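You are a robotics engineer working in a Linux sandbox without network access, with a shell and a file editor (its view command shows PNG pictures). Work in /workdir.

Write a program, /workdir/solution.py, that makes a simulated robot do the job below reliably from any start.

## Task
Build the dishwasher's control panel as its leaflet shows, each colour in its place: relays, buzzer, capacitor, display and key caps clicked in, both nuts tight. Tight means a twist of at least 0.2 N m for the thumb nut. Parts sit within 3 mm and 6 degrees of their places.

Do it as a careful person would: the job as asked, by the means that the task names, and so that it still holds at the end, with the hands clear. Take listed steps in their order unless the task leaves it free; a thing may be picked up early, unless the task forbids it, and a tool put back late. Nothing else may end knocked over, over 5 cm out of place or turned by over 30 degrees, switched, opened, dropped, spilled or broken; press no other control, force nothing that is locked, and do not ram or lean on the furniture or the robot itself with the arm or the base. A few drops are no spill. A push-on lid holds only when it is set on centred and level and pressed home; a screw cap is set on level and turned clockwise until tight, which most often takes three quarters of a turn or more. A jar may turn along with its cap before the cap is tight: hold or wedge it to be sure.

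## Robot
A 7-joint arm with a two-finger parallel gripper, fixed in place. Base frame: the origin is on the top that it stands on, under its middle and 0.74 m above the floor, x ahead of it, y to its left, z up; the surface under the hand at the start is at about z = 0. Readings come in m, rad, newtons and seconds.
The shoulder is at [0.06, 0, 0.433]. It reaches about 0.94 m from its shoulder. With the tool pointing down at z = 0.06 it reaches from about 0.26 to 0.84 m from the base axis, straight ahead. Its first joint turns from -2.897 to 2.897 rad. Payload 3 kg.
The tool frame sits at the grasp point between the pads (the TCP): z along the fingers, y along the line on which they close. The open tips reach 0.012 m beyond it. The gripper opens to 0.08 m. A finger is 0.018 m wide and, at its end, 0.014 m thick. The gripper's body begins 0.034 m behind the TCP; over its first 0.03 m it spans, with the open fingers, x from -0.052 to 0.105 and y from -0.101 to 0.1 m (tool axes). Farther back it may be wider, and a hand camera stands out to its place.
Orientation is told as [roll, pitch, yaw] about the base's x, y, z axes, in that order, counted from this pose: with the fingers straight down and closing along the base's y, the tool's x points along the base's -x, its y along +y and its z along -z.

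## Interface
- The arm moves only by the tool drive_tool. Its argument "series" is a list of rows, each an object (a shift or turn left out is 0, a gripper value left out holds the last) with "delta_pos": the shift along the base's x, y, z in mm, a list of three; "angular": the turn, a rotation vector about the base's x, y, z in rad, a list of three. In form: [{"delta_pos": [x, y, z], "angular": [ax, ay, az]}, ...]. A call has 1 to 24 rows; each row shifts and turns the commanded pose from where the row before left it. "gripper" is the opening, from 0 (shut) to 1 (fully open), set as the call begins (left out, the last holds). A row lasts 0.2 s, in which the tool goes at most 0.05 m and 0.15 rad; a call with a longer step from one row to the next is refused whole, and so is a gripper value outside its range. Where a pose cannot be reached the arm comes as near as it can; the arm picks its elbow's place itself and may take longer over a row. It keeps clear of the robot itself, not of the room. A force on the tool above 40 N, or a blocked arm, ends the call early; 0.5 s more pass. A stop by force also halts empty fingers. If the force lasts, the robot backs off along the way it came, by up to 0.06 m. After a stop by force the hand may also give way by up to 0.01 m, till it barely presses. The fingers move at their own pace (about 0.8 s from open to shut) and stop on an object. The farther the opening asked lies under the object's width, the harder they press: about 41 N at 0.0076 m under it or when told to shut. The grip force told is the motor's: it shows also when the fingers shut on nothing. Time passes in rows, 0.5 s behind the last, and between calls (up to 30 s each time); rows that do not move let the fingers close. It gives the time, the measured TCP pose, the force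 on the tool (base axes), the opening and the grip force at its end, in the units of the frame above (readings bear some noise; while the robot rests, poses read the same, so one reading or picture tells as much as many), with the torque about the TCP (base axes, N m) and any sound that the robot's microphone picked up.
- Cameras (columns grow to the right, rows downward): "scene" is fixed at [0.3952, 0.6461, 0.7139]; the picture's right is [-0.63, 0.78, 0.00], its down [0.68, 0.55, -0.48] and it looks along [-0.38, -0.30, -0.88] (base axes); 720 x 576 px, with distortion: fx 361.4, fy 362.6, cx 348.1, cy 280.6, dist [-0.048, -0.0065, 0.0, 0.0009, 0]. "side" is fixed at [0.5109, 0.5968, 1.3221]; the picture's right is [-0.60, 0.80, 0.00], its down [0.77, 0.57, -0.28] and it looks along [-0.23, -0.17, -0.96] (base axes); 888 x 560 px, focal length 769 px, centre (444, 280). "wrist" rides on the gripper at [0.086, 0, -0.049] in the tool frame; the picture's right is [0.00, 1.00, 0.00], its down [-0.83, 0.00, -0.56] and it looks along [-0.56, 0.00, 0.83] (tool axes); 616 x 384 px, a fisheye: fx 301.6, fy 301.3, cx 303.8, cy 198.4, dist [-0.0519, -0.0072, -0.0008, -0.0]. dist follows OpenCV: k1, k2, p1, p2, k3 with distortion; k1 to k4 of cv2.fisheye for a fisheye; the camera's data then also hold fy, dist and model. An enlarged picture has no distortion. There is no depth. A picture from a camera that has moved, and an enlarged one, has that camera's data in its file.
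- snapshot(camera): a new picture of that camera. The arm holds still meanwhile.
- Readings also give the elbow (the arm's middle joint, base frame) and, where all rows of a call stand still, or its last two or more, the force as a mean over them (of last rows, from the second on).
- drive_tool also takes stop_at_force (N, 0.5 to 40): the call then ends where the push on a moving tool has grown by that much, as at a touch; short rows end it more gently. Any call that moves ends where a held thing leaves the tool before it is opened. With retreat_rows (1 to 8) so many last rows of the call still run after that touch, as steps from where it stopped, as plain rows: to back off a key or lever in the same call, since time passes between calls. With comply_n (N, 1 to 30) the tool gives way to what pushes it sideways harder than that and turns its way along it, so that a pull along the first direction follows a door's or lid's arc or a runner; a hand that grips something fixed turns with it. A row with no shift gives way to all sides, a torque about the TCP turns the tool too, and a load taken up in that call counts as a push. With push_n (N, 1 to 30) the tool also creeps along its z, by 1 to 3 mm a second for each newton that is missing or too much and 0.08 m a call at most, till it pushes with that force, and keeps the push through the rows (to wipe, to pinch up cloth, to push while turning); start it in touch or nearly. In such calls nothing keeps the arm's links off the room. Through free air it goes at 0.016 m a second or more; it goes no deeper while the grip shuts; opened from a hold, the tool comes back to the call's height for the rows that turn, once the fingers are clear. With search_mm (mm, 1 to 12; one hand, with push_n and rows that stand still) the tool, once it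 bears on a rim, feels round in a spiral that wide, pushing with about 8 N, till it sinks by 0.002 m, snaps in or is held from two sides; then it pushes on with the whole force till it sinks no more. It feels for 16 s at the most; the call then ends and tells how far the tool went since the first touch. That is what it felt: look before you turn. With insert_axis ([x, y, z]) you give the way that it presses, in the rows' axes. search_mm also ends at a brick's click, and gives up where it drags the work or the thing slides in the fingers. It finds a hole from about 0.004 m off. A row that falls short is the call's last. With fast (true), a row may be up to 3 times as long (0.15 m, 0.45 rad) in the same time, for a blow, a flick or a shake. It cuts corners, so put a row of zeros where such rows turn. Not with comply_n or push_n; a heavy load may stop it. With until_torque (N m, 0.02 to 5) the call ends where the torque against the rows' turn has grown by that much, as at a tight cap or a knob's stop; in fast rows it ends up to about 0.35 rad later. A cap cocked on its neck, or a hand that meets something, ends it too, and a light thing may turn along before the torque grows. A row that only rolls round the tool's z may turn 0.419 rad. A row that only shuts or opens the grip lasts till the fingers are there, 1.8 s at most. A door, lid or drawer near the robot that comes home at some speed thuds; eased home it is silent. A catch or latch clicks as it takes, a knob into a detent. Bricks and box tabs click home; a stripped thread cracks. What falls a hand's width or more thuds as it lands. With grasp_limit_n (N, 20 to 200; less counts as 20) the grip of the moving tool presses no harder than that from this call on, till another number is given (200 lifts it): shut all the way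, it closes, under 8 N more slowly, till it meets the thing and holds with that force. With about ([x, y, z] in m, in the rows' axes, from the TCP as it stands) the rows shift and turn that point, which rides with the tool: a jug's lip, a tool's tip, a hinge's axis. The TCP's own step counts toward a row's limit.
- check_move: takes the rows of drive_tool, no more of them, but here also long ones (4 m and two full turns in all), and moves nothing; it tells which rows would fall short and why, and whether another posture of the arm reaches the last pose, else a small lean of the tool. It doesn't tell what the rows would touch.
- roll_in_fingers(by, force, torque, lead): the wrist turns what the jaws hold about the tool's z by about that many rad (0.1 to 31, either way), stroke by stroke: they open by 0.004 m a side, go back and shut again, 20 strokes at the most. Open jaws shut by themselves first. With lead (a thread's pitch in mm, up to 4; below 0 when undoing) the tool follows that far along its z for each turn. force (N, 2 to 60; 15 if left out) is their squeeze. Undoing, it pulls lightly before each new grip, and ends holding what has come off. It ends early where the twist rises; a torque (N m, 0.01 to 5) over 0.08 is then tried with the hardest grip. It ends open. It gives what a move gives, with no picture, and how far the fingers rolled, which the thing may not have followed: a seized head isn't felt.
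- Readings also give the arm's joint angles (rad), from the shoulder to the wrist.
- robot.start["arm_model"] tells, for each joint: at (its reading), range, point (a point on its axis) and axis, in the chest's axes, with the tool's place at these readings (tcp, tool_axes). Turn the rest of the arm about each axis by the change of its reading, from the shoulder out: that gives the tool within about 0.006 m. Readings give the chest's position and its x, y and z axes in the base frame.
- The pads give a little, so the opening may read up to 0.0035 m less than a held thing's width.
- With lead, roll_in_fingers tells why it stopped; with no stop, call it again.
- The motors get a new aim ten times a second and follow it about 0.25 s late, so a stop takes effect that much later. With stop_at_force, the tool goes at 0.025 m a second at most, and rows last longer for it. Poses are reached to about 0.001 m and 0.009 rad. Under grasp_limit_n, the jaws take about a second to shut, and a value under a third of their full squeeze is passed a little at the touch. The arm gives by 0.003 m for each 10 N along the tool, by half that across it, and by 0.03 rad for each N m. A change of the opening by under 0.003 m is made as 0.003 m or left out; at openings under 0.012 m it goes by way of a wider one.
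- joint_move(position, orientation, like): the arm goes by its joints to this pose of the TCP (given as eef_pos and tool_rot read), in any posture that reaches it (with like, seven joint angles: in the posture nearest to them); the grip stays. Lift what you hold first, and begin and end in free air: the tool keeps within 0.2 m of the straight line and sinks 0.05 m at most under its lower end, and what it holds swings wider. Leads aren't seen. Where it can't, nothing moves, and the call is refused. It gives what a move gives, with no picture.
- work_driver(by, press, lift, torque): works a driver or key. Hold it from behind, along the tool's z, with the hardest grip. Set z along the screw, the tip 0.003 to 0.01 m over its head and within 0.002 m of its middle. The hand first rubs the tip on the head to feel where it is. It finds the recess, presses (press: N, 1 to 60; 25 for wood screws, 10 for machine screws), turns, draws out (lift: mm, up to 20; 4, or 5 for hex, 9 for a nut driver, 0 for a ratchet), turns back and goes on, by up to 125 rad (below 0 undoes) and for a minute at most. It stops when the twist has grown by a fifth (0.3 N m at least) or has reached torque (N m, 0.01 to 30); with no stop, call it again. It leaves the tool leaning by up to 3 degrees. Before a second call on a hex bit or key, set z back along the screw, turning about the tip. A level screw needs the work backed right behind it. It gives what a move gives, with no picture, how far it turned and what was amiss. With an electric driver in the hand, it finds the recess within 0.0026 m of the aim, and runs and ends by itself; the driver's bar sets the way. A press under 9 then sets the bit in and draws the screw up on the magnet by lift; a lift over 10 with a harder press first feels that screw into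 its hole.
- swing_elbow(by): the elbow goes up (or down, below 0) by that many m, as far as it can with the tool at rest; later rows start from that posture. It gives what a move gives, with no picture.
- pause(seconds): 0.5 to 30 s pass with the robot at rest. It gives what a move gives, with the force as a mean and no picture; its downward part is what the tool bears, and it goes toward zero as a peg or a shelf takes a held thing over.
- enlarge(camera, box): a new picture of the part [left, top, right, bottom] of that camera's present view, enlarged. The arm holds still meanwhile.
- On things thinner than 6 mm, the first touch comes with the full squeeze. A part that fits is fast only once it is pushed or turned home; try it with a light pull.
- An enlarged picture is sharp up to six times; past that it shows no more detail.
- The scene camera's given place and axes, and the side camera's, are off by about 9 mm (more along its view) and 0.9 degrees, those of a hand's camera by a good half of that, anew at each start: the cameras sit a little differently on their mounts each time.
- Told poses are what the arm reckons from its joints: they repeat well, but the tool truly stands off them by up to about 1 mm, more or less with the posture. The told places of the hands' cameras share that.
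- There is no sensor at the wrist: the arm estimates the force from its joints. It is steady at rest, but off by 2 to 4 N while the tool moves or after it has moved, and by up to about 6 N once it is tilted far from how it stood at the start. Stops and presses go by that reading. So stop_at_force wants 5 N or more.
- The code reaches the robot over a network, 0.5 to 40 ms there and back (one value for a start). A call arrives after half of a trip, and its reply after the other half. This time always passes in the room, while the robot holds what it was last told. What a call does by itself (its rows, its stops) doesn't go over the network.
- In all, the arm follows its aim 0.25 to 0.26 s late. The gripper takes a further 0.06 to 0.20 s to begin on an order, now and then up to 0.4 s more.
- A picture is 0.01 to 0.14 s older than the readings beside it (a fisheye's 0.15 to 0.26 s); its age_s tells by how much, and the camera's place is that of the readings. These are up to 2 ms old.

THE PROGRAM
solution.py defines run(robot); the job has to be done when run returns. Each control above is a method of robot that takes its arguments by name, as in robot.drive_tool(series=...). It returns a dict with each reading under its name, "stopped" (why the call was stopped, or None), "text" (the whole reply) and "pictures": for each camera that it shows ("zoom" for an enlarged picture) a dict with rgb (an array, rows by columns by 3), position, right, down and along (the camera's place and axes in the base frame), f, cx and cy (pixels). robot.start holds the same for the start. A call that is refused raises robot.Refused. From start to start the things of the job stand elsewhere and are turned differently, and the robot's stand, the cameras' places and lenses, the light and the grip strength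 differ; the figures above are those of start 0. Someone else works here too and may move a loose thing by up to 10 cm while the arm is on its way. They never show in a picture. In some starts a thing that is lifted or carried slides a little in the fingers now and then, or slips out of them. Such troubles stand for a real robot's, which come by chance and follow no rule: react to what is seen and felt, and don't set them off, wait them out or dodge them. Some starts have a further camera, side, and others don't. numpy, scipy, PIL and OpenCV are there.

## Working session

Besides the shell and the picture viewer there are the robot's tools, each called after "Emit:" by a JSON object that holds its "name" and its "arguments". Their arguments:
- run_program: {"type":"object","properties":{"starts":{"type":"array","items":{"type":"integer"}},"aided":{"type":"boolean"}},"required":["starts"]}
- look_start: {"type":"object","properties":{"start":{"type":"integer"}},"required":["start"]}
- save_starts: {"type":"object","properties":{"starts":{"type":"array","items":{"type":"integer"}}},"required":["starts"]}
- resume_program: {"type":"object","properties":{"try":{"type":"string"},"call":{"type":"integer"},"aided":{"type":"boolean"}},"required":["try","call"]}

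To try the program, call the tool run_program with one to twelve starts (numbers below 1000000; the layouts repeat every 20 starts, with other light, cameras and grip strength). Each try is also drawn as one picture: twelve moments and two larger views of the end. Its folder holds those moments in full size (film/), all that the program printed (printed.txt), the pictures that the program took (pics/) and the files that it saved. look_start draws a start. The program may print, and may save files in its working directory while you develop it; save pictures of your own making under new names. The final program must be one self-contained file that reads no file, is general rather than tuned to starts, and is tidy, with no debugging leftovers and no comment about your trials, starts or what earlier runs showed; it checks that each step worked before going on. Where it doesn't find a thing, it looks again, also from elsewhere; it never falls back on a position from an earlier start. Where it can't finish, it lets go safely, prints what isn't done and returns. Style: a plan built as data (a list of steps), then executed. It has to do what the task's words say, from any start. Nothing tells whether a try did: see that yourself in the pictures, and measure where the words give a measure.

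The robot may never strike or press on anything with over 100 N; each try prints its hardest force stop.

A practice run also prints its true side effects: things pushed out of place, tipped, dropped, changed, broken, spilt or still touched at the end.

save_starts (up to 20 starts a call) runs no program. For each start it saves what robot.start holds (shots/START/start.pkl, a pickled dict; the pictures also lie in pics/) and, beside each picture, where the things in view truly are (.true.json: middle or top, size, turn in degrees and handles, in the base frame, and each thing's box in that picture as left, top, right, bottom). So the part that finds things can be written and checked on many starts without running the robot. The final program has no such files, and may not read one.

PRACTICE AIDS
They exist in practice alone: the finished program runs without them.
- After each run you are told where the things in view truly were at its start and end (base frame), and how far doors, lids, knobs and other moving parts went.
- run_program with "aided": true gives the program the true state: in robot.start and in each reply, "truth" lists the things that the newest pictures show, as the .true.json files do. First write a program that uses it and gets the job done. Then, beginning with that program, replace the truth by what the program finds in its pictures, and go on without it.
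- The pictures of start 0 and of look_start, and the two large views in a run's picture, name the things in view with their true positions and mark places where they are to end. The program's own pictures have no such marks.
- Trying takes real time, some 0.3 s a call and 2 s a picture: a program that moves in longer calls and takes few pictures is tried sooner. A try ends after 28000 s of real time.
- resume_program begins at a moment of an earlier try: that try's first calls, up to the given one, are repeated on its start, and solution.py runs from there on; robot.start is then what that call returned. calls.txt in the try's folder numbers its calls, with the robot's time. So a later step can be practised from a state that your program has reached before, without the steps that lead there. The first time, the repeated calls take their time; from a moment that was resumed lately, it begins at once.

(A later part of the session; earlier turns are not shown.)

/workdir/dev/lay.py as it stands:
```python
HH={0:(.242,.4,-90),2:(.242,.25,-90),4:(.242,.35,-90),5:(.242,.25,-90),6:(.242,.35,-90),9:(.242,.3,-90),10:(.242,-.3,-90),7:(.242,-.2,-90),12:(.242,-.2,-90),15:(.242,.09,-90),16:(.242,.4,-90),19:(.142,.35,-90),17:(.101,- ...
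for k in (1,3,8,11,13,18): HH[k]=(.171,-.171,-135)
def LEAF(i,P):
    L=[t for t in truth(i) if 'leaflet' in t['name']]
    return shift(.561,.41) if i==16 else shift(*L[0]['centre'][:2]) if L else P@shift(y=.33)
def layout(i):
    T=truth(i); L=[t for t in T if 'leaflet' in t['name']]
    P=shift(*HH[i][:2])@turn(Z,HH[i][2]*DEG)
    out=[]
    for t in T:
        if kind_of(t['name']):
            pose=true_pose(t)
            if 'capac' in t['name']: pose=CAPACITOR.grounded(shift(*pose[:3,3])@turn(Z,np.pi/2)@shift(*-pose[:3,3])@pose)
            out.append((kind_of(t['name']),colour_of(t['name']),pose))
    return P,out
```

```bash
cd /workdir; ps aux | grep -E "dry.py|python" | head; cat /tmp/d3.txt | sed 's/\[UN:[a-z_ 0-9]*\]/u/g' | cut -c1-400 | tail -20; wc -l src/*.py
```

```text
agent     5672  0.0  0.0   4324  2656 ?        S    20:23   0:00 grep -E dry.py|python
0 7 circuit board:[slip] black relay:[slip] blue relay:[slip] orange relay:[R-80,3](28s) fascia:ooo[R75,0] purpleC:s[slip][slip]ss greenC:s[slip]sss 743 57s
1 8 blue relay:[slip] capacitor:sus purpleC:ss[slip]ss[slip]ssss[slip]s[slip]ss 870 30s
  148 src/a_geom.py
   99 src/b_kin.py
   97 src/c_route.py
   76 src/d_arm.py
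  242 src/e_view.py
  119 src/f_things.py
  193 src/g_find.py
   72 src/h_scene.py
  271 src/i_plan.py
  206 src/j_eyes.py
  341 src/k_work.py
   48 src/z_main.py
 1912 total
```

```bash
cd /workdir; cat src/i_plan.py
```

```text
# ---------------------------------------------------------------- planning grips

LEAST_GAP = 1.2 * MM
JAW_PLAY = 5 * MM
TILTS = np.array([0, 10, -10, 20, -20, -28, 30, 40, 45, 50, 55]) * DEG
PAD = grid(np.arange(-8, 9, 2), np.arange(-7, 12, 2), 0)[:, [X, Z, Y]]
UP = np.array([0.0, 0.0, 1.0])


@dataclass
class Stance:
    """A tool pose at the work, the pose from which the tool goes straight there, and the posture at that."""
    cost: float
    tool: np.ndarray
    hover: np.ndarray
    q: np.ndarray


@dataclass
class Transfer:
    """A grip of some width, as the tool's pose in the part's axes, with where it is taken and let go."""
    grasp: np.ndarray
    width: float
    square: bool
    pick: Stance
    place: Stance

    @property
    def goal(self):
        return self.place.tool @ inverse(self.grasp)


@dataclass
class Rake:
    """A stroke along the table with the fingers opened so far, which begins behind a part or on top of it."""
    start: Stance
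    opening: float
    stroke: np.ndarray
    on_top: bool


def levelled(pose):
    """The pose with its axes renamed so that z is the one that points most upward."""
    up = np.argmax(abs(pose[Z, :3]))
    x, z = pose[:3, (up + 1) % 3], pose[:3, up] * np.sign(pose[Z, up])
    renamed = pose.copy()
    renamed[:3, :3] = np.array([x, np.cross(z, x), z]).T
    return renamed


def settled(kind, pose):
    """The pose in which a part comes to rest that is let go on the table at this pose."""
    flat = levelled(pose)
    return kind.grounded(shift(*pose[:3, 3]) @ turn(Z, heading(flat)) @ inverse(flat) @ pose)


def grasps(part, askew):
    """Tool poses at which the pads hold the part, with their widths and costs; askew allows a rough grip."""
    kind, grip = part.kind, part.kind.grip.at(part.pose)
    base = levelled(grip.poses[0])
    standing = kind.round and upright(part.pose)
    points = carry(inverse(base) @ part.pose, kind.held_points)
    top = carry(inverse(base), grip.corners()[0])[:, Z].max()
    tools, widths, costs = [], [], []
    for yaw in np.arange(0, 360, 30 if standing else 22.5 if askew else 90):
        length, width, _ = np.ptp(carry(turn(Z, -yaw * DEG), points), axis=0)
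        if width > 0.06:
            continue
        along = np.arange(-5, 6) * max(length / 14, 2.5 * MM)
        along, height, tilt = (v.ravel() for v in np.meshgrid(along, top + np.arange(-8, 13, 1.5) * MM, TILTS))
        tool = base @ turn(Z, yaw * DEG) @ shift(along, 0, height) @ turn(Y, tilt) @ DOWN
        pads = carry(inverse(grip.poses[0]) @ tool, PAD)
        touch = (abs(pads) < grip.halves[0]).all(-1)
        area = touch.sum(1)
        aside = norm((pads * touch[..., None]).sum(1)[:, :2]) / np.maximum(area, 1)
        good = (area >= (8 if kind.round else 18)) & (aside < (1 * MM if kind.round else 0.3 * length))
        tools.append(tool[good])
        widths.append(np.full(good.sum(), width))
        costs.append((1.2 * abs(tilt) + 1.5 * (1 - area / max(area.max(), 1)) + 3 * aside / length + abs(along) * 10
                      + (0 if standing else 1.5 * bool(yaw % 90)))[good])
    return np.concatenate(tools), np.concatenate(widths), np.concatenate(costs)


def crowding(gaps):
    return np.where(gaps > LEAST_GAP, 1.5 * np.maximum(1 - gaps / 0.007, 0) ** 2, np.inf)


class Planner:
    """Finds grips and postures that suit both ends of a move."""

    def __init__(self, scene, arm):
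        self.scene, self.arm = scene, arm
        self.barred = []
        self.postures = {}
        self.daring = 0.0
        self.chance = np.random.default_rng(0)

    def body(self, opening):
        """The hand, taken as slimmer than its boxes when nothing else has worked."""
        return hand(opening).grown(-self.daring)

    def is_barred(self, tool):
        return any(norm(way) < 0.015 and norm(spin) < 0.15 for way, spin in (between(tool, bad) for bad in self.barred))

    def stance(self, tool, body, obstacles, ways):
        """The first of the ways by which the body gets to this pose, as a stance, or None."""
        key = (*np.rint(tool[:3, 3] / 0.015), *np.rint(tool[:3, :2] * 20).ravel())
        for rank, way in enumerate(ways):
            hover = shift(*way) @ tool
            if (self.postures.get((rank, *key), True) and not self.is_barred(tool) and not self.is_barred(hover)
                    and body.clearance(blend(hover, tool, np.arange(6) / 6), obstacles, 0.003).min() > LEAST_GAP):
                found = self.postures[(rank, *key)] = best_posture([hover, tool], obstacles, self.arm.q)
                if found:
                    return Stance(found[0] + 0.1 * rank, tool, hover, found[1][0])
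        return None

    def best_stance(self, tools, costs, body, obstacles, ways, limit=np.inf):
        """The cheapest stance at one of the tool poses; ways gives the ways for a pose."""
        costs = np.where(within_reach(tools), costs + crowding(body.clearance(tools, obstacles, 0.007)), np.inf)
        best = None
        for k in np.argsort(costs)[:40]:
            if not costs[k] + 0.6 < limit:
                break
            found = self.stance(tools[k], body, obstacles, ways(tools[k]))
            if found and found.cost + costs[k] < limit:
                found.cost = limit = found.cost + costs[k]
                best = found
        return best

    @staticmethod
    def ways_in(tool):
        back, out = -tool[:3, Z], outward(tool[:3, 3])
        return [0.035 * UP, 0.035 * back, 0.025 * (UP + out), 0.018 * UP, 0.02 * back, 0.012 * UP + 0.025 * out]

    def transfer(self, part, goals, goal_costs, ways=None, askew=False, without=()):
        """The cheapest way to take the part to one of the goals in one grip, or None."""
        self.postures = {}
        obstacles = self.scene.obstacles(part, *without) + TABLE
        around = obstacles if part.kind.small else obstacles + part.boxes()
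        tools, widths, costs = grasps(part, askew)
        crowded = np.where(within_reach(tools), 0, np.inf)
        for width in np.unique(widths):
            crowded[widths == width] += crowding(self.body(width + JAW_PLAY).clearance(tools[widths == width], around, 0.007))
        best, limit, tried = None, np.inf, 0
        lift_outs = np.outer((0.035, 0.024) if part.kind.small else (0.05,), UP)
        for k in np.argsort(costs + crowded):
            if not costs[k] + crowded[k] + 1.5 < limit or tried > (12 if best else 150):
                break
            body, grasp = self.body(widths[k] + JAW_PLAY), inverse(part.pose) @ tools[k]
            places = goals @ grasp
            able = places[:, Z, Z] < -0.45
            able[able] = body.clearance(places[able], obstacles, 0.002) > LEAST_GAP
            if not able.any():
                continue
            known = len(self.postures)
            pick = self.stance(tools[k], body, around, lift_outs if part.aloft() else self.ways_in(tools[k]))
            if pick:
                spent = costs[k] + crowded[k] + pick.cost
                place = self.best_stance(places[able], goal_costs[able], body, obstacles, ways or self.ways_in, limit - spent)
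                if place:
                    best, limit = Transfer(grasp, widths[k], not askew, pick, place), spent + place.cost
            tried += bool(best) or len(self.postures) > known
        return best

    def to_seat(self, part, lifts, rises, without=()):
        """A transfer that ends over the part's seat, by one of the lifts short of it."""
        if part.pose[Z, Z] < 0.9:
            return None
        spins = turn(Z, np.arange(part.kind.spins) * 2 * np.pi / part.kind.spins)
        seat = self.side_step(part) @ self.scene.panel @ part.seat
        goals = np.concatenate([seat @ shift(z=lift) @ spins for lift in lifts])
        costs = np.repeat(0.5 * np.arange(len(lifts)), len(spins))
        return self.transfer(part, goals, costs, lambda tool: np.outer(rises, UP), without=without)

    def side_step(self, part):
        """The least shift from over its seat at which a large part passes the edge of the robot's stand."""
        if part.kind.small:
            return np.eye(4)
        steps = shift(*(grid(np.arange(-8, 9, 4), np.arange(-8, 9, 4), 0) @ self.scene.panel[:3, :3].T).T)
        gaps = part.kind.shape.boxes.clearance(steps @ self.scene.panel @ shift(z=0.072), STAND, 0.005)
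        return steps[np.argmax(gaps - 0.1 * norm(steps[:, :3, 3]))]

    def turning(self, part, centre):
        """The stance that begins the longest free clockwise stroke about an upright, and the stroke's angle."""
        body, obstacles = self.body(2 * part.kind.shape.boxes.halves[0, X] + 0.008), self.scene.obstacles(part)
        tools = shift(*centre) @ turn(Z, -np.arange(72) * 10 * DEG) @ DOWN
        free = body.clearance(tools, obstacles, 0.005) > 2 * MM
        for count in (16, 12, 9, 7, 5, 3):
            stances = []
            for k in range(0, 36, 1 + count // 6):
                hover = shift(z=0.025) @ tools[k]
                if free[k:k + count + 1].all() and not self.is_barred(tools[k]):
                    found = best_posture([hover, *tools[[k, k + count // 2, k + count]]], obstacles, self.arm.q)
                    if found:
                        stances.append(Stance(found[0], tools[k], hover, found[1][0]))
            if stances:
                return min(stances, key=lambda stance: stance.cost), count * 10 * DEG
        raise Trouble(f'there is no room to turn the {part.name}')

    def table_goals(self, part, lies, lie_costs):
        """Poses and costs for the part on the open spots, turned as in one of the lies, at any heading."""
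        goals, costs = [], []
        for rank, spot in enumerate(self.scene.open_spots(part)):
            for lie, cost in zip(lies, lie_costs):
                poses = turn(Z, np.arange(12) * np.pi / 6) @ shift(*-lie[:3, 3]) @ lie
                goals += list(part.kind.grounded(shift(*spot) @ poses))
                costs += [0.15 * rank + cost] * len(poses)
        return np.reshape(goals, (-1, 4, 4)), np.array(costs)

    def unloading(self, part, grasp, width, lie):
        """A stance at which the held part can be put down, turned as in the lie."""
        self.postures = {}
        goals, costs = self.table_goals(part, [lie], [0.0])
        return self.best_stance(goals @ grasp, costs, self.body(width + JAW_PLAY), self.scene.obstacles(part) + TABLE, self.ways_in)

    def to_stand(self, part, without=()):
        """A transfer that stands the part up, or lays it down if it stands on its head."""
        level = levelled(part.pose)
        either_end = not (part.top_known or part.kind.mark)
        shortfalls = (7, 20, 32) if upright(part.pose) and part.kind is KEY_CAP else (2, 7, 13)
        lies, costs = [], []
        for axis, sign, short in itertools.product((X, Y), (1, -1), shortfalls):
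            rolled = lambda angle: level @ turn(axis, sign * angle * DEG) @ inverse(level) @ part.pose
            top = rolled(90)[Z, Z]
            if top > 0.7 or top < -0.7 and either_end or upright(part.pose):
                lies.append(rolled(90 - short))
                costs.append(short / max(shortfalls))
        return self.transfer(part, *self.table_goals(part, lies, costs), without=without)

    def aside(self, part, without=()):
        """A transfer that only moves the part to where there is room."""
        return self.transfer(part, *self.table_goals(part, [part.pose], [0.0]), askew=part.kind.small, without=without)

    def rakes(self, part):
        """Ways to draw the part along the table with a fingertip behind it or on top of it, the best first."""
        base, small = levelled(part.kind.grip.at(part.pose).poses[0]), part.kind.small
        room, obstacles = self.scene.room(), self.scene.obstacles() + TABLE
        yaw, slant, length, quarter, tilt, depth, aside = self.chance.uniform(
            (0, -0.35, 0.025, 0, TILTS.min(), 0.005, -0.006), (4, 0.35, 0.11, 4, TILTS.max(), 0.01, 0.006),
            (40000 if self.daring else 4000, 7)).T
        on_top = (np.arange(len(yaw)) % 3 > 0) & small
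        faces = base @ turn(Z, (yaw if small else np.floor(yaw)) * np.pi / 2)
        strokes = (faces @ turn(Z, slant))[:, :3, X] * length[:, None]
        eases = self.scene.ease(base[:3, 3] + np.vstack([np.zeros(3), strokes]), STAND + self.scene.stand_up())
        rolling = norm(np.cross(strokes, part.pose[:3, Z])) / length * (part.kind.round and not upright(part.pose))
        costs = (abs(tilt) + abs(slant) + 15 * length - 40 * (eases[1:] - eases[0]) + (1 + 3 * on_top) * rolling
                 + np.where(on_top, 100 * abs(aside) - 1.5, 0.5 * (quarter % 2 > 1) - 150 * depth))
        leans = turn(Z, np.where(on_top, quarter, np.floor(quarter)) * np.pi / 2) @ turn(Y, tilt) @ DOWN
        local = carry(inverse(faces), carry(part.pose, part.kind.held_points[::3 if part.kind.round else 1]))
        narrow, found = 0 if small else 15, []
        for half, sides in ((narrow, (-narrow - 14, narrow + 14)), (40, (40, 54)), (40, (-54, -40))):
            tips = carry(leans, np.vstack([grid((-9, 9), sides, z) for z in (12, 2)]))
            behind = np.c_[local[..., X].min(1) - tips[..., X].max(1) - 4 * MM, -tips[..., Y].mean(1),
                           local[..., Z].max(1) - tips[..., Z].min(1) - depth]
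            edge = carry(leans, np.c_[9 * np.sign(tilt), 0 * tilt + np.mean(sides), 0 * tilt + 12][:, None] * MM)[:, 0]
            above = np.c_[aside, 0 * aside, local[..., Z].max(1) + 3 * MM] - edge
            tools = faces @ shift(*np.where(on_top[:, None], above, behind).T) @ leans
            able, body = np.nonzero(within_reach(tools))[0], self.body(2 * half * MM)
            for share in np.linspace(0, 1, 6):
                moves = shift(*share * strokes[able].T)
                sunk = shift(z=-4 * MM * on_top[able] * bool(share)) @ moves @ tools[able]
                able = able[(body.clearance(sunk, room if share else obstacles, 0.002) > LEAST_GAP)
                            & (part.boxes().clearance(moves, room, 0.002) > -0.001)]
            found += [(costs[k] + half / 40, k, tools[k], 2 * half * MM) for k in able if eases[k + 1] > eases[0]]
        self.postures = {}
        for _, k, tool, opening in sorted(found, key=lambda rake: rake[0])[:150]:
            start = self.stance(tool, self.body(opening), obstacles, self.ways_in(tool))
            if start and follow(start.q, shift(*strokes[k]) @ tool) is not None:
                yield Rake(start, opening, strokes[k], on_top[k])
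```

```bash
cd /workdir; cat src/k_work.py
```

```text
# ---------------------------------------------------------------- handling parts

TOUCH = 8.0
SNAP_FORCE = 30.0
NUT_OPENING = 0.034
NUT_TORQUE = 0.3
MOST_TURNING = 50.0
DARINGS = np.array([0, 0, 0, 0, 0, 0.7, 0.7, 1.4, 1.4, 2, 2]) * MM


class Fitter(Worker):
    """Takes parts, turns them upright and mounts them."""

    def refit(self, part):
        """Trues the poses of a lying part and its neighbours by a close picture; tells whether it lies as was thought."""
        if part.in_seat:
            return True
        old, view = part.pose, self.picture()
        seen = self.find_small([view], 0.11, np.r_[old[:2, 3], 0])
        if not part.kind.small:
            pose, match = fit(part.kind.shape, [self.screens(view, part)], old, [0.004, 0.004, 0.0003, 0, 0, 0.02], 0.008)
            part.score = match
            if match > 0.45:
                part.pose, seen = pose, [part]
        note('refit', part.name, part.score if part in seen else 0, between(old, part.pose), view=view, shapes=[(part.kind.shape, part.pose)])
        if part not in seen:
            part.lose()
            return False
        way, spin = between(old, part.pose)
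        return norm(way) < 0.008 and norm(spin) < 0.2

    def reach(self, stance):
        self.travel(stance.q)
        if not self.arm.can_slide(stance.tool):
            self.planner.barred.append(stance.tool)
            raise Trouble('the arm cannot go down there')

    def take(self, part, move):
        """Grips the part as planned and lifts it; tells False if the part was not as expected."""
        self.arm.jaws(move.width + JAW_PLAY + 0.003)
        self.reach(move.pick)
        if not self.refit(part):
            return False
        tool = part.pose @ move.grasp
        hover = shift(*(move.pick.hover - move.pick.tool)[:3, 3]) @ tool
        obstacles = self.scene.obstacles(*[part] * part.kind.small) + TABLE
        for play in (0.012, 0.008, JAW_PLAY):
            gap = self.planner.body(move.width + play).clearance(blend(hover, tool, np.linspace(0, 1, 6)), obstacles).min()
            if gap > LEAST_GAP:
                break
        if gap < 0:
            return False
        self.arm.jaws(move.width + play)
        self.slide(hover)
        self.way_out = hover
        if not self.slide(tool, 0.003, stop_at_force=TOUCH) and norm(between(self.arm.pose, tool)[0]) > 0.002:
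            self.planner.barred.append(tool)
            part.lose()
            raise Trouble(f'the hand met something on its way to the {part.name}')
        self.arm.jaws(0)
        note('grip', part.name, self.arm.gap, move.width, between(tool, self.arm.pose))
        if self.arm.gap < move.width - 0.0025 and not move.square:
            twist = wrap(heading(tool, Y) - heading(levelled(part.pose)), np.pi / 2)
            part.pose = shift(*part.pose[:3, 3]) @ turn(Z, twist) @ shift(*-part.pose[:3, 3]) @ part.pose
        if abs(self.arm.gap + 0.001 - np.ptp(carry(inverse(tool) @ part.pose, part.kind.held_points)[:, Y])) > 0.0028:
            part.lose()
            raise Trouble(f'the grip on the {part.name} is not as planned')
        self.held, self.width, self.lie, part.in_seat = part, self.arm.gap, part.pose, False
        self.grasp = inverse(part.pose) @ self.arm.pose @ shift(y=-(inverse(tool) @ self.arm.pose)[Y, 3])
        self.slide(hover, 0.005)
        self.way_out = None
        return True

    def see_grasp(self, view):
        """Trues the pose of the held part in the fingers, taking it to have slid only if the picture clearly says so."""
        part, best = self.held, (0.45, self.held.pose)
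        self.screens(view, part)
        swing = 0.15 if part.kind.small else 0.06
        for doubt, along, down, spin in ((0, 0.1, 0.3, 0.001), (0.1, 1.5, 3, 0.001), (0.2, 4, 5, swing)):
            play = [along * MM, 0.5 * MM, down * MM, 0.003, spin, 0.003]
            pose, match = fit(part.kind.shape, [view], part.pose, play, 0.002 + 1.5 * down * MM, self.arm.pose)
            note('  grasp', doubt, match, between(inverse(self.grasp), inverse(self.arm.pose) @ pose))
            if match - doubt > best[0]:
                best = (match - doubt, pose)
        note('in hand', part.name, best[0], between(inverse(self.grasp), inverse(self.arm.pose) @ best[1]), view=view, shapes=[(part.kind.shape, best[1])])
        part.pose, self.grasp = best[1], inverse(best[1]) @ self.arm.pose

    def let_go(self, pose):
        """Opens the fingers a little and leaves the held part at this pose."""
        part, self.held = self.held, None
        part.pose = pose
        self.arm.jaws(self.arm.gap + JAW_PLAY + 0.001)
        self.back_off()

    def back_off(self):
        if self.way_out is not None:
            way_out, self.way_out = self.way_out, None
            self.slide(way_out, 0.006)

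    def set_down(self, place):
        """Carries the held part to a stance on the table and leaves it there."""
        part = self.held
        self.reach(place)
        view = self.picture()
        self.see_grasp(view)
        self.find_small([view], 0.11, place.tool[:3, 3] * [1, 1, 0])
        landed = part.kind.grounded(place.tool @ inverse(self.grasp))
        if self.body().clearance(place.tool[None], self.scene.obstacles(part))[0] < 0:
            raise Trouble(f'the spot for the {part.name} is taken')
        self.way_out = place.hover
        self.slide(shift(z=-0.001) @ landed @ self.grasp, 0.002, stop_at_force=TOUCH)
        note('set down', part.name, self.arm.stopped[:20], between(landed, part.pose), round(np.arccos(abs(part.pose[Z, :3]).max()) / DEG))
        if part.pose[Z, 3] > landed[Z, 3] + 0.006:
            self.planner.barred.append(place.tool)
            raise Trouble(f'the {part.name} met something on its way down')
        pose = settled(part.kind, part.pose)
        if pose[Z, Z] < -0.9 and part.kind.small and not (part.top_known or part.kind.mark):
            pose = pose @ turn(X, np.pi)
        self.let_go(pose)

    def shift_part(self, part, move):
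        if self.take(part, move):
            self.set_down(move.place)

    def rake(self, part, rake):
        self.arm.jaws(rake.opening)
        self.reach(rake.start)
        old = part.pose
        if not self.refit(part):
            return
        tool = shift(*(part.pose - old)[:3, 3]) @ rake.start.tool
        self.way_out = rake.start.hover
        if not self.slide(tool, 0.003, stop_at_force=TOUCH) and not rake.on_top:
            self.planner.barred.append(tool)
            raise Trouble(f'the fingers found no room behind the {part.name}')
        if rake.on_top:
            self.slide(shift(z=-0.008) @ tool, 0.001, stop_at_force=TOUCH)
            tool = shift(z=-0.0015) @ self.arm.pose
            self.slide(tool)
        self.slide(shift(*rake.stroke) @ tool, 0.003, stop_at_force=15)
        note('rake', part.name, rake.on_top, rake.opening, rake.stroke * 1000, between(tool, self.arm.pose), self.arm.force)
        part.pose = shift(*(self.arm.pose - tool)[:2, 3]) @ part.pose
        rise = (rake.start.hover - rake.start.tool)[:3, 3]
        self.way_out = shift(*rise - 0.003 * rake.stroke / norm(rake.stroke)) @ self.arm.pose
        self.back_off()
        part.lose()

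    def make_way(self, part, plan):
        """Does one thing toward a grip that suits the part's seat."""
        planner = self.planner
        lying = part.pose[Z, Z] < 0.9
        move = lying and planner.to_stand(part) or part.kind.small and planner.aside(part)
        if move:
            return self.shift_part(part, move)
        near = sorted((other for other in self.scene.loose() if other is not part and other.pose is not None),
                      key=lambda other: part.boxes().distance(other.pose[:3, 3]).min())[:4]
        for count in range(1, len(near) + 1):
            if plan(near[:count]) or part.kind.small and planner.aside(part, near[:count]):
                move = planner.aside(near[count - 1])
                if move:
                    return self.shift_part(near[count - 1], move)
        old, chosen = part.pose, None
        for rake in list(itertools.islice(planner.rakes(part), 12)):
            part.pose = shift(*0.8 * rake.stroke) @ old
            works = plan(near) or planner.aside(part, near)
            part.pose, chosen = old, rake if works or not chosen else chosen
            if works:
                break
        if chosen is None:
            return None
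        swept = shift(*np.outer(np.linspace(0, 1, 6), chosen.stroke).T)
        for other in near:
            move = part.boxes().clearance(swept, other.boxes()).min() < 0.002 and planner.aside(other)
            if move:
                return self.shift_part(other, move)
        return self.rake(part, chosen)

    def bring(self, part, lifts, rises):
        """Takes the part and holds it over its seat; gives the transfer."""
        plan = lambda without=(): self.planner.to_seat(part, lifts, rises, without)
        for daring in DARINGS:
            self.planner.daring = daring
            if part.pose is None:
                self.locate(part)
            move = plan()
            if move is None:
                self.make_way(part, plan)
            elif self.take(part, move):
                self.reach(move.place)
                return move
        raise Trouble(f'the {part.name} could not be brought to its seat')

    def line_up(self, part, move):
        """Looks at the held part; gives its pose at its seat."""
        self.see_grasp(self.picture())
        seat = self.scene.panel @ part.seat
        return seat @ turn(Z, heading(inverse(seat) @ move.goal))

    def hover_at(self, pose):
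        """Brings the held part to this pose, which is then the way out."""
        self.slide(pose @ self.grasp)
        self.way_out = self.arm.aim

    def feel_in(self, force, search):
        """Pushes the held part down and feels round for its seat."""
        self.arm.call('drive_tool', series=still(3), push_n=force, search_mm=search, insert_axis=[0, 0, -1])
        self.arm.aim = self.arm.pose
        note('feel', self.arm.stopped[18:60], self.arm.force)
        self.check_grip()

    def lower(self, seat, lift, entry):
        """Lowers the held part till it is by the lift short of its seat, or at least past the entry's height."""
        part, goal = self.held, shift(z=lift - 0.001) @ seat
        for search in (3, 5, None):
            self.slide(goal @ self.grasp, 0.002, stop_at_force=TOUCH)
            note('lower', part.name, lift, self.arm.stopped[:20], between(seat, part.pose), self.arm.force)
            if part.pose[Z, 3] - seat[Z, 3] < entry:
                return
            if search:
                self.feel_in(10, search)
                goal = shift(z=(goal - part.pose)[Z, 3]) @ part.pose
        raise Trouble(f'the {part.name} does not go into its place')

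    def inspect(self, part, play):
        """The pose at which a picture shows a part near its seat, or None."""
        view = self.screens(self.picture(), part)
        pose, match = fit(part.kind.shape, [view], part.pose, play, 0.005, self.scene.panel)
        note('seated', part.name, match, between(self.scene.panel @ part.seat, pose), view=view, shapes=[(part.kind.shape, pose)])
        return pose if match > 0.45 else None

    def lower_onto_studs(self, part):
        entry = STUD_TOP * MM - part.seat[Z, 3] - (0.024 if part.kind is FASCIA else 0)
        rise = STUD_TOP * MM - part.seat[Z, 3] + 0.01
        move = self.bring(part, (0, 0.003), (rise,))
        seat = self.line_up(part, move)
        lift, side_step = (move.goal - seat)[Z, 3], self.planner.side_step(part)
        self.hover_at(shift(z=lift + rise) @ side_step @ seat)
        for step in (side_step, np.eye(4)):
            if not self.slide(shift(z=entry + 0.0025) @ step @ seat @ self.grasp, 0.002, stop_at_force=TOUCH):
                raise Trouble(f'the {part.name} met something over the studs')
        note('low', between(seat, part.pose))
        self.lower(seat, lift, lift + 0.004)
        self.let_go(seat)
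        pose = self.inspect(part, [0.001, 0.001, 0.003, 0.01, 0.01, 0.005])
        if pose is None or abs(carry(pose, part.kind.points) - carry(seat, part.kind.points)).max() > 0.0035:
            raise Trouble(f'the {part.name} does not lie flat in its place')

    def click_in(self, part):
        is_cap = part.kind is KEY_CAP
        move = self.bring(part, (0.008, 0.004, 0) if is_cap else (0, 0.003), (0.028, 0.022))
        seat = self.line_up(part, move)
        lift = (move.goal - self.scene.panel @ part.seat)[Z, 3]
        self.hover_at(shift(z=lift + (move.place.hover - move.place.tool)[Z, 3]) @ seat)
        self.arm.snapped = False
        self.lower(seat, lift, 0.013 if is_cap else 0.0038)
        if not is_cap and lift < 0.001 and not self.arm.snapped:
            self.feel_in(SNAP_FORCE, 3)
            note('down', between(seat, part.pose))
        self.let_go(seat)
        part.in_seat = True
        if not self.arm.snapped:
            self.press(part)
        note('clicked', part.name, self.arm.snapped, truth_of(self, part))
        if not self.arm.snapped:
            if not part.kind.mark:
                part.pose, part.top_known, part.tumbled = seat @ turn(X, np.pi), True, True
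            raise Trouble(f'the {part.name} does not click in this way round')

    def press(self, part):
        """Presses a part home with the shut fingers' tips."""
        top = carry(part.pose, part.kind.points)[:, Z].max()
        yaws, tilts = (v.ravel() for v in np.meshgrid(np.arange(12) * np.pi / 6, TILTS[:7]))
        edges = shift(9 * MM * np.sign(tilts), 0, -TIP)
        tools = shift(*part.pose[:2, 3], top) @ turn(Z, heading(self.scene.panel) + yaws) @ turn(Y, tilts) @ DOWN @ edges
        self.planner.postures = {}
        stance = self.planner.best_stance(tools, 3 * abs(tilts) + abs(np.sin(yaws)), hand(0), self.scene.obstacles(part),
                                          lambda tool: np.outer((0.03, 0.022), UP))
        if stance is None:
            raise Trouble(f'the {part.name} cannot be pressed')
        self.arm.jaws(0)
        self.reach(stance)
        self.way_out = stance.hover
        self.slide(shift(z=0.006) @ stance.tool, 0.003, stop_at_force=TOUCH)
        self.slide(shift(z=-0.012) @ stance.tool, 0.0007, stop_at_force=SNAP_FORCE)
        note('press', self.arm.stopped[:60], between(stance.tool, self.arm.pose), self.arm.force)
        self.back_off()

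    def twist(self, start, angle, torque, spin_step=0.135):
        """One clockwise stroke on the nut between the fingers; tells whether the twist rose by the torque."""
        self.arm.jaws(0)
        if not 0.022 < self.arm.gap < 0.029:
            raise Trouble('the nut is not between the fingers')
        self.arm.slide(shift(z=-0.0015) @ start @ turn(Z, angle), spin_step=spin_step, until_torque=torque)
        rose = 'torque grew' in self.arm.stopped
        note('twist', rose, between(start, self.arm.pose), self.arm.gap, self.arm.force)
        self.arm.jaws(NUT_OPENING)
        self.arm.slide(start)
        return rose

    def screw_on(self, part):
        if not part.in_seat:
            move = self.bring(part, (0.006,), (0.028, 0.02))
            seat = self.line_up(part, move)
            self.hover_at(shift(z=0.024) @ seat)
            self.lower(seat, 0.003, 0.0105)
            self.let_go(seat)
            part.in_seat = True
        stance, angle = self.planner.turning(part, part.pose[:3, 3] + 0.0115 * UP)
        self.arm.jaws(NUT_OPENING)
        self.reach(stance)
        self.way_out = stance.hover
        self.slide(stance.tool, 0.002, stop_at_force=TOUCH)
        rises = []
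        while sum(rises[-4:]) < 3 and rises.count(False) * angle < MOST_TURNING:
            rises.append(self.twist(stance.tool, angle, NUT_TORQUE))
        self.twist(stance.tool, min(angle, 1.4), 2 * NUT_TORQUE, 0.06)
        self.back_off()
        pose = self.inspect(part, [0.0003, 0.0003, 0.004, 0, 0, 0])
        note('nut', ''.join(str(int(r)) for r in rises), truth_of(self, part))
        if pose is None:
            part.lose()
        if pose is None or pose[Z, 3] - part.pose[Z, 3] > 0.002:
            raise Trouble(f'the {part.name} is not screwed down')

    def recover(self):
        """Gets the hand free, and puts down what it holds."""
        if self.way_out is not None and not self.held:
            self.arm.jaws(self.arm.gap + JAW_PLAY)
        self.back_off()
        if self.held:
            place = self.planner.unloading(self.held, self.grasp, self.width, self.lie)
            if place is None:
                raise Trouble(f'there is no spot for the {self.held.name}')
            self.set_down(place)

    def withdraw(self):
        """Takes the hand well up and away from the work."""
        if self.scene.panel is not None:
            self.look_at(self.scene.panel[:3, 3], 0.3)
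```

```bash
cd /workdir; cat src/j_eyes.py src/z_main.py src/h_scene.py src/d_arm.py
```

```text
# ---------------------------------------------------------------- moving about and looking

class Worker:
    """Moves the hand through the room and keeps the scene up to date."""

    def __init__(self, robot, parts):
        self.arm = Arm(robot)
        self.scene = Scene(parts)
        self.planner = Planner(self.scene, self.arm)
        self.correction = np.eye(4)
        self.held = self.grasp = self.width = self.lie = None
        self.way_out = None
        height, width = robot.start['pictures']['wrist']['rgb'].shape[:2]
        self.zoom = [(width - height) // 2 + 6, 13, (width + height) // 2 - 8, height - 1]
        self.lens = inverse(self.arm.pose) @ camera_pose(robot.start['pictures']['wrist'])

    def body(self):
        load = self.held.kind.shape.boxes.at(inverse(self.grasp)) if self.held else NOTHING
        return hand(self.arm.gap) + load

    def check_grip(self):
        if self.held:
            self.held.pose = self.arm.pose @ inverse(self.grasp)
            if self.arm.gap < self.width - 0.005 or 'left the tool' in self.arm.stopped:
                part, self.held = self.held, None
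                part.lose()
                part.tumbled = True
                raise Trouble(f'the {part.name} slipped out of the fingers')

    def travel(self, q):
        stops = route(self.arm.q, q, self.body(), self.scene.obstacles(self.held))
        try:
            if stops is None:
                raise Blocked('there is no free way')
            for stop in stops:
                for _ in range(20):
                    pieces = int(abs((stop - self.arm.q) * JOINT_WEIGHTS).max()) + 1
                    there = self.arm.swing(self.arm.q + (stop - self.arm.q) / pieces) and pieces == 1
                    self.check_grip()
                    if there or self.arm.stopped:
                        break
                if self.arm.stopped or norm(between(self.arm.pose, tool_pose(stop))[0]) > 0.005:
                    raise Blocked('the arm was held up on its way')
        except Blocked:
            self.planner.barred.append(tool_pose(q))
            raise

    def slide(self, goal, step=0.01, **options):
        whole_way = self.arm.slide(goal, step, **options)
        self.check_grip()
        return whole_way

    def screens(self, view, *without):
        """The view, with all that may hide things in it but the small loose parts and the ones named."""
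        small = [part for part in self.scene.loose() if part.kind.small and part is not self.held]
        view.screens = hand(view.gap)[:9].at(view.tool) + self.scene.obstacles(*small, *without)
        return view

    def picture(self, wide=False):
        self.arm.call('pause', seconds=0.5)
        self.check_grip()
        if wide:
            picture = self.arm.call('snapshot', camera='wrist')['pictures']['wrist']
        else:
            picture = self.arm.call('enlarge', camera='wrist', box=self.zoom)['pictures']['zoom']
        return self.screens(View(picture, self.arm.pose, self.arm.gap, self.correction))

    def look_at(self, target, distance, side=0.0, lean=0.1, wide=False):
        """A picture of the target from about this side and lean of the line of sight, or None."""
        obstacles, options = self.scene.obstacles(self.held), []
        for more_side, more_lean, share in itertools.product((0, 0.5, -0.5, 1, -1), (0, -0.2, -0.4, -0.65, 0.2), (1, 1.25)):
            yaw = np.arctan2(*outward(target)[1::-1]) + side + more_side
            camera = (shift(*target) @ turn(Z, yaw) @ turn(Y, -lean - more_lean) @ DOWN @ turn(Z, np.pi / 2)
                      @ shift(z=-distance * share))
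            options.append((abs(more_side) + 1.5 * abs(more_lean) + share, camera))
        for _, camera in sorted(options, key=lambda option: option[0]):
            tool = camera @ inverse(self.lens)
            if (self.body().clearance(tool[None], obstacles + TABLE)[0] > 0.02
                    and not STAND.hide(target[None], camera[:3, 3], -0.012)[0]):
                found = best_posture([tool], obstacles, self.arm.q)
                if found and found[0] < 3:
                    try:
                        self.travel(found[1][0])
                    except Blocked:
                        continue
                    return self.picture(wide)
        return None

    def find_housing(self):
        start = np.arctan2(*outward(self.arm.pose[:3, 3])[1::-1])
        for swing in (0, 0.6, -0.6, 1.2, -1.2):
            tool = shift(SHOULDER[X]) @ turn(Z, wrap(start + swing)) @ shift(0.33, 0, 0.42) @ turn(Y, 0.5) @ DOWN
            found = best_posture([tool], STAND, self.arm.q)
            if not found:
                continue
            self.travel(found[1][0])
            view = self.picture(wide=True)
            top = TopView(view, view.eye * [1, 1, 0], 0.65, 0.004)
            dark = (top.shades[..., 0] - 0.8 * top.shades[..., 2] < -0.6) & top.seen
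            for score, pose in find_slabs(top, dark, (0.305, 0.125), 1):
                if score > 0.55:
                    self.scene.panel = pose if pose[:3, Y] @ pose[:3, 3] > 0 else pose @ turn(Z, np.pi)
                    return view
        raise Trouble('the housing was not found')

    def survey(self):
        """Finds the housing, trues the camera on it, and finds the leaflet and the parts."""
        scene = self.scene
        scene.panel = scene.leaflet = None
        scan = self.find_housing()
        overviews = [self.look_at(carry(scene.panel, np.array([[x, 0.05, 0]]))[0], 0.42) for x in (-0.33, 0, 0.33)]
        near = [self.look_at(scene.panel[:3, 3] + 0.02 * UP, 0.27, side, lean)
                for side, lean in ((0, -0.2), (-1.5, 0.15), (1.5, 0.15))]
        overviews = [view for view in overviews if view]
        views = overviews + [view for view in near if view]
        for view in views:
            view.screens = hand(view.gap)[:9].at(view.tool) + STAND
        for _ in range(2):
            scene.panel, self.correction, share = calibrate(views, scene.panel, self.correction)
        if share < 0.75:
            raise Trouble('the housing was not seen clearly')
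        scan.correct(self.correction)
        leaflet, match = fit(LEAFLET, overviews, scene.panel @ LEAFLET_PLACE, [0.02, 0.02, 0, 0, 0, 0.01], 0.04, scene.panel)
        scene.leaflet = leaflet if match > 0.5 else None
        scene.table_shade = np.median([TopView(view, view.focus(), 0.2, 0.004).table for view in overviews], 0)
        for part in scene.parts:
            if not part.kind.small:
                self.find_large(part, views + [scan])
        self.find_small(overviews, 0.33)
        for x, y in SEARCH_SPOTS:
            if all(part.pose is not None for part in scene.parts):
                break
            self.search(carry(scene.panel, np.array([[x, y, 0]]))[0], 0.36)

    def top_view(self, view, centre, half, cell, *without):
        self.screens(view, *without)
        if centre[Z] < 0.004:
            view.screens += HOUSING_BULK.at(self.scene.panel)
        return TopView(view, centre, half, cell, self.scene.table_shade)

    def find_large(self, part, views):
        best, tried = 0.25, []
        for view in views:
            top = self.top_view(view, view.focus(), 0.5, 0.004, part)
            for _, slab in find_slabs(top, top.member(part.colour), 2 * part.kind.shape.boxes.halves[0, :2], 2):
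                if all(norm(slab - other).max() > 0.03 for other in tried):
                    tried.append(slab)
                    for guess in (slab, slab @ turn(Z, np.pi)):
                        seeing = [self.screens(other, part) for other in views]
                        pose, match = fit(part.kind.shape, seeing, guess, [0.012, 0.012, 0, 0, 0, 0.05], 0.02)
                        if match > best:
                            best, part.pose = match, pose
            if best > 0.3:
                break

    def find_small(self, views, half, centre=None):
        """Gives each loose small part the pose of the best sighting that fits it; tells which were seen."""
        parts = [part for part in self.scene.loose() if part.kind.small and part is not self.held and not part.aloft()]
        found = []
        for view in views:
            top = self.top_view(view, view.focus() if centre is None else centre, half, CELL)
            for colour in sorted({part.colour for part in parts}):
                alike = [part for part in parts if part.colour == colour]
                found += [(*sighting, colour, view) for sighting in top.sightings(colour, alike)]
        taken, seen = [], []
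        for score, kind, pose, colour, view in sorted(found, key=lambda f: -f[0]):
            if any(norm(pose[:2, 3] - place) < 0.02 for place in taken):
                continue
            taken.append(pose[:2, 3])
            away = lambda part: 0.06 if part.pose is None else norm(part.pose[:2, 3] - pose[:2, 3])
            alike = [part for part in parts if (part.kind, part.colour) == (kind, colour) and part not in seen]
            part = min(alike, key=away, default=None)
            if part and score > (0.58 if away(part) < 0.015 else 0.64 if part.pose is None else 0.76):
                if away(part) > 0.004 or abs(part.pose[Z, :3] @ pose[Z, :3]) < 0.9: note('sight', part.name, score, pose[:3, 3] * 1000, pose[Z, :3], view=view if len(views) == 1 else None, shapes=[(kind.shape, pose)])
                part.pose = right_way_up(kind, pose, view, part.pose)
                part.score = score
                seen.append(part)
        return seen

    def search(self, place, distance, side=0.0):
        view = self.look_at(place, distance, side, 0.3)
        if view:
            for part in self.scene.loose():
                if part.pose is None and not part.kind.small:
                    self.find_large(part, [view, self.picture(wide=True)])
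            self.find_small([view], 0.7 * distance)

    def locate(self, part):
        """Looks for a part where it was last seen, then all over the table."""
        spots = carry(self.scene.panel, np.array([(x, y, 0) for x, y in SEARCH_SPOTS]))
        looks = [(spot, 0.36, 0) for spot in spots]
        if part.last_place is not None:
            near = 0.24 if part.kind.small else 0.36
            looks.sort(key=lambda look: norm(look[0] - part.last_place))
            looks = [(part.last_place, near, 0), (part.last_place, 0.3, 1.3)] + looks
        for look in looks:
            if part.pose is None:
                self.search(*look)
        if part.pose is None:
            raise Trouble(f'the {part.name} was not found')


SEARCH_SPOTS = [(-0.38, 0.15), (-0.38, -0.1), (-0.12, -0.12), (0.12, -0.12), (0.38, -0.05), (0.38, 0.22), (0.12, 0.14),
                (-0.12, 0.14)]


# ---------------------------------------------------------------- the job

def seat(x, y, z):
    return shift(x * MM, y * MM, z * MM)


PLAN = [
    (Fitter.lower_onto_studs, 'circuit board', BOARD, 'green', seat(0, 0, 18)),
    *((Fitter.click_in, f'{colour} relay', RELAY, colour, seat(*place, 31))
      for colour, place in zip(('black', 'blue', 'orange'), RELAYS)),
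    (Fitter.click_in, 'buzzer', BUZZER, 'black', seat(46, 21, 28.5)),
    (Fitter.click_in, 'capacitor', CAPACITOR, 'red', seat(83, 21, 31)),
    (Fitter.click_in, 'display', DISPLAY, 'black', seat(-72, -22, 32.5)),
    (Fitter.lower_onto_studs, 'fascia', FASCIA, 'white', seat(0, 0, 24)),
    *((Fitter.screw_on, f'{side} nut', NUT, 'yellow', seat(*place, 57.5)) for side, place in zip(('left', 'right'), STUDS)),
    *((Fitter.click_in, f'{colour} key cap', KEY_CAP, colour, seat(*place, 47.3))
      for colour, place in zip(('red', 'white', 'yellow', 'purple', 'green'), KEYS)),
]
ATTEMPTS = 8


def attempt(fitter, action, *arguments):
    """Tries an action till it works; tells whether it did."""
    for _ in range(ATTEMPTS):
        try:
            fitter.recover()
            action(fitter, *arguments)
            return True
        except Trouble as trouble:
            note('TROUBLE', str(trouble), '%.0fs' % (time.time() - NOTE['t0']))
    return False


def run(robot):
    parts = [Part(*step[1:]) for step in PLAN]
    fitter = Fitter(robot, parts)
    start_notes(fitter)
    if attempt(fitter, Fitter.survey):
        after_survey(fitter)
        for (action, *_), part in zip(PLAN, parts):
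            part.mounted = attempt(fitter, action, part)
            if not part.mounted:
                break
    attempt(fitter, Fitter.withdraw)
    missing = [part.name for part in parts if not part.mounted]
    print('Not mounted: ' + ', '.join(missing) if missing else 'The control panel is built.')


# ---------------------------------------------------------------- what lies where

@dataclass(eq=False)
class Part:
    name: str
    kind: Kind
    colour: str
    seat: np.ndarray
    pose: np.ndarray = None
    last_place: np.ndarray = None
    top_known: bool = False
    tumbled: bool = False
    in_seat: bool = False
    mounted: bool = False

    def lose(self):
        self.pose, self.last_place = None, self.pose[:3, 3] * [1, 1, 0]
        self.top_known = self.in_seat = False

    def aloft(self):
        """Whether it lies on something higher than the table."""
        return self.pose is not None and carry(self.pose, self.kind.points)[:, Z].min() > 0.004

    def boxes(self):
        return NOTHING if self.pose is None else self.kind.shape.boxes.at(self.pose)


class Scene:
    """The housing, the room and the parts, as far as they have been seen."""

    def __init__(self, parts):
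        self.parts = parts
        self.panel = None
        self.leaflet = None
        self.table_shade = None

    def stand_up(self):
        """The leaflet, which stands behind the housing."""
        if self.leaflet is None:
            return LEAFLET.boxes.grown(0.035).at(self.panel @ LEAFLET_PLACE)
        return LEAFLET.boxes.grown(0.003).at(self.leaflet)

    def room(self):
        if self.panel is None:
            return STAND
        return STAND + (HOUSING.boxes + WALLS + OTHER_WORK).at(self.panel) + self.stand_up()

    def obstacles(self, *without):
        return sum((part.boxes().grown(1.5 * MM * (not part.mounted)) for part in self.parts if part not in without),
                   self.room())

    def loose(self):
        return [part for part in self.parts if not part.mounted]

    @staticmethod
    def ease(spots, obstacles):
        """High for places with much room round them and within easy reach."""
        reach = norm(spots[:, :2] - SHOULDER[:2])
        return np.minimum(obstacles.distance(spots).min(1), 0.13) - 0.6 * np.maximum(abs(reach - 0.46) - 0.08, 0)

    def open_spots(self, part, count=6):
        spots = carry(self.panel, grid(np.arange(-460, 461, 20), np.arange(-180, 301, 20), 10))
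        obstacles = self.obstacles(part)
        merit = self.ease(spots, obstacles) - 0.08 * norm(spots - part.pose[:3, 3])
        merit[obstacles.distance(spots).min(1) < norm(part.kind.points).max() + 0.01] = -np.inf
        chosen = []
        while len(chosen) < count and np.isfinite(merit.max()):
            chosen.append(spots[np.argmax(merit)])
            merit[norm(spots - chosen[-1]) < 0.07] = -np.inf
        return np.reshape(chosen, (-1, 3))


# ---------------------------------------------------------------- moving the arm

def rows_along(poses):
    rows = []
    for a, b in zip(poses, poses[1:]):
        step, spin = between(a, b)
        rows.append({'delta_pos': (step / MM).tolist(), 'angular': spin.tolist()})
    return rows


def rows_between(start, goal, step, spin_step=0.135):
    way, spin = between(start, goal)
    count = int(np.ceil(max(np.clip(norm(way) / step, 1, 24), norm(way) / 0.045, norm(spin) / spin_step)))
    return rows_along(blend(start, goal, np.linspace(0, 1, count + 1)))


def still(count):
    return [{'delta_pos': [0.0, 0.0, 0.0]}] * count


class Arm:
    """The robot's controls in terms of poses, with the commanded pose kept as `aim`."""

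    def __init__(self, robot):
        self.robot = robot
        self.snapped = False
        self.read(robot.start)
        self.aim = self.pose

    def read(self, reply):
        roll, pitch, yaw = reply['tool_rot']
        self.pose = shift(*reply['eef_pos']) @ turn(Z, yaw) @ turn(Y, pitch) @ turn(X, roll) @ DOWN
        self.q = np.array(reply['joint angles'])
        self.gap = reply['finger_gap']
        self.force = np.array(reply['ft_force'])
        self.stopped = reply['stopped'] or ''
        self.snapped |= any(line.startswith('heard') and 'snap' in line for line in reply['text'].splitlines())

    def call(self, control, **arguments):
        try:
            reply = getattr(self.robot, control)(**arguments)
        except self.robot.Refused as refusal:
            raise Blocked(f'{control} was refused: {refusal}') from None
        if 'eef_pos' in reply:
            self.read(reply)
        return reply

    def swing(self, q):
        """Goes by the joints to the posture q, or as far toward it as is granted; tells whether it got there."""
        for share in (1, 0.5, 0.25, 0.12):
            posture = self.q + share * (q - self.q)
            goal = tool_pose(posture)
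            angles = Rotation.from_matrix((goal @ DOWN)[:3, :3]).as_euler('xyz')
            try:
                self.call('joint_move', position=goal[:3, 3].tolist(), orientation=angles.tolist(), like=posture.tolist())
            except Blocked:
                note('REFUSED', share, np.round(self.q, 3).tolist(), np.round(q, 3).tolist())
                continue
            self.aim = self.pose if self.stopped else goal
            return share == 1
        raise Blocked('the arm finds no way')

    def slide(self, goal, step=0.02, spin_step=0.135, **options):
        """Goes straight to the goal; tells whether it went the whole way."""
        self.call('drive_tool', series=rows_between(self.aim, goal, step, spin_step), **options)
        self.aim = self.pose if self.stopped else goal
        return not self.stopped

    def can_slide(self, *goals):
        rows = rows_along([self.aim, *goals])
        return 'fall short' not in self.call('check_move', series=rows)['text']

    def jaws(self, opening):
        self.call('drive_tool', series=still(1), gripper=float(np.clip(opening / 0.08, 0, 1)))
```

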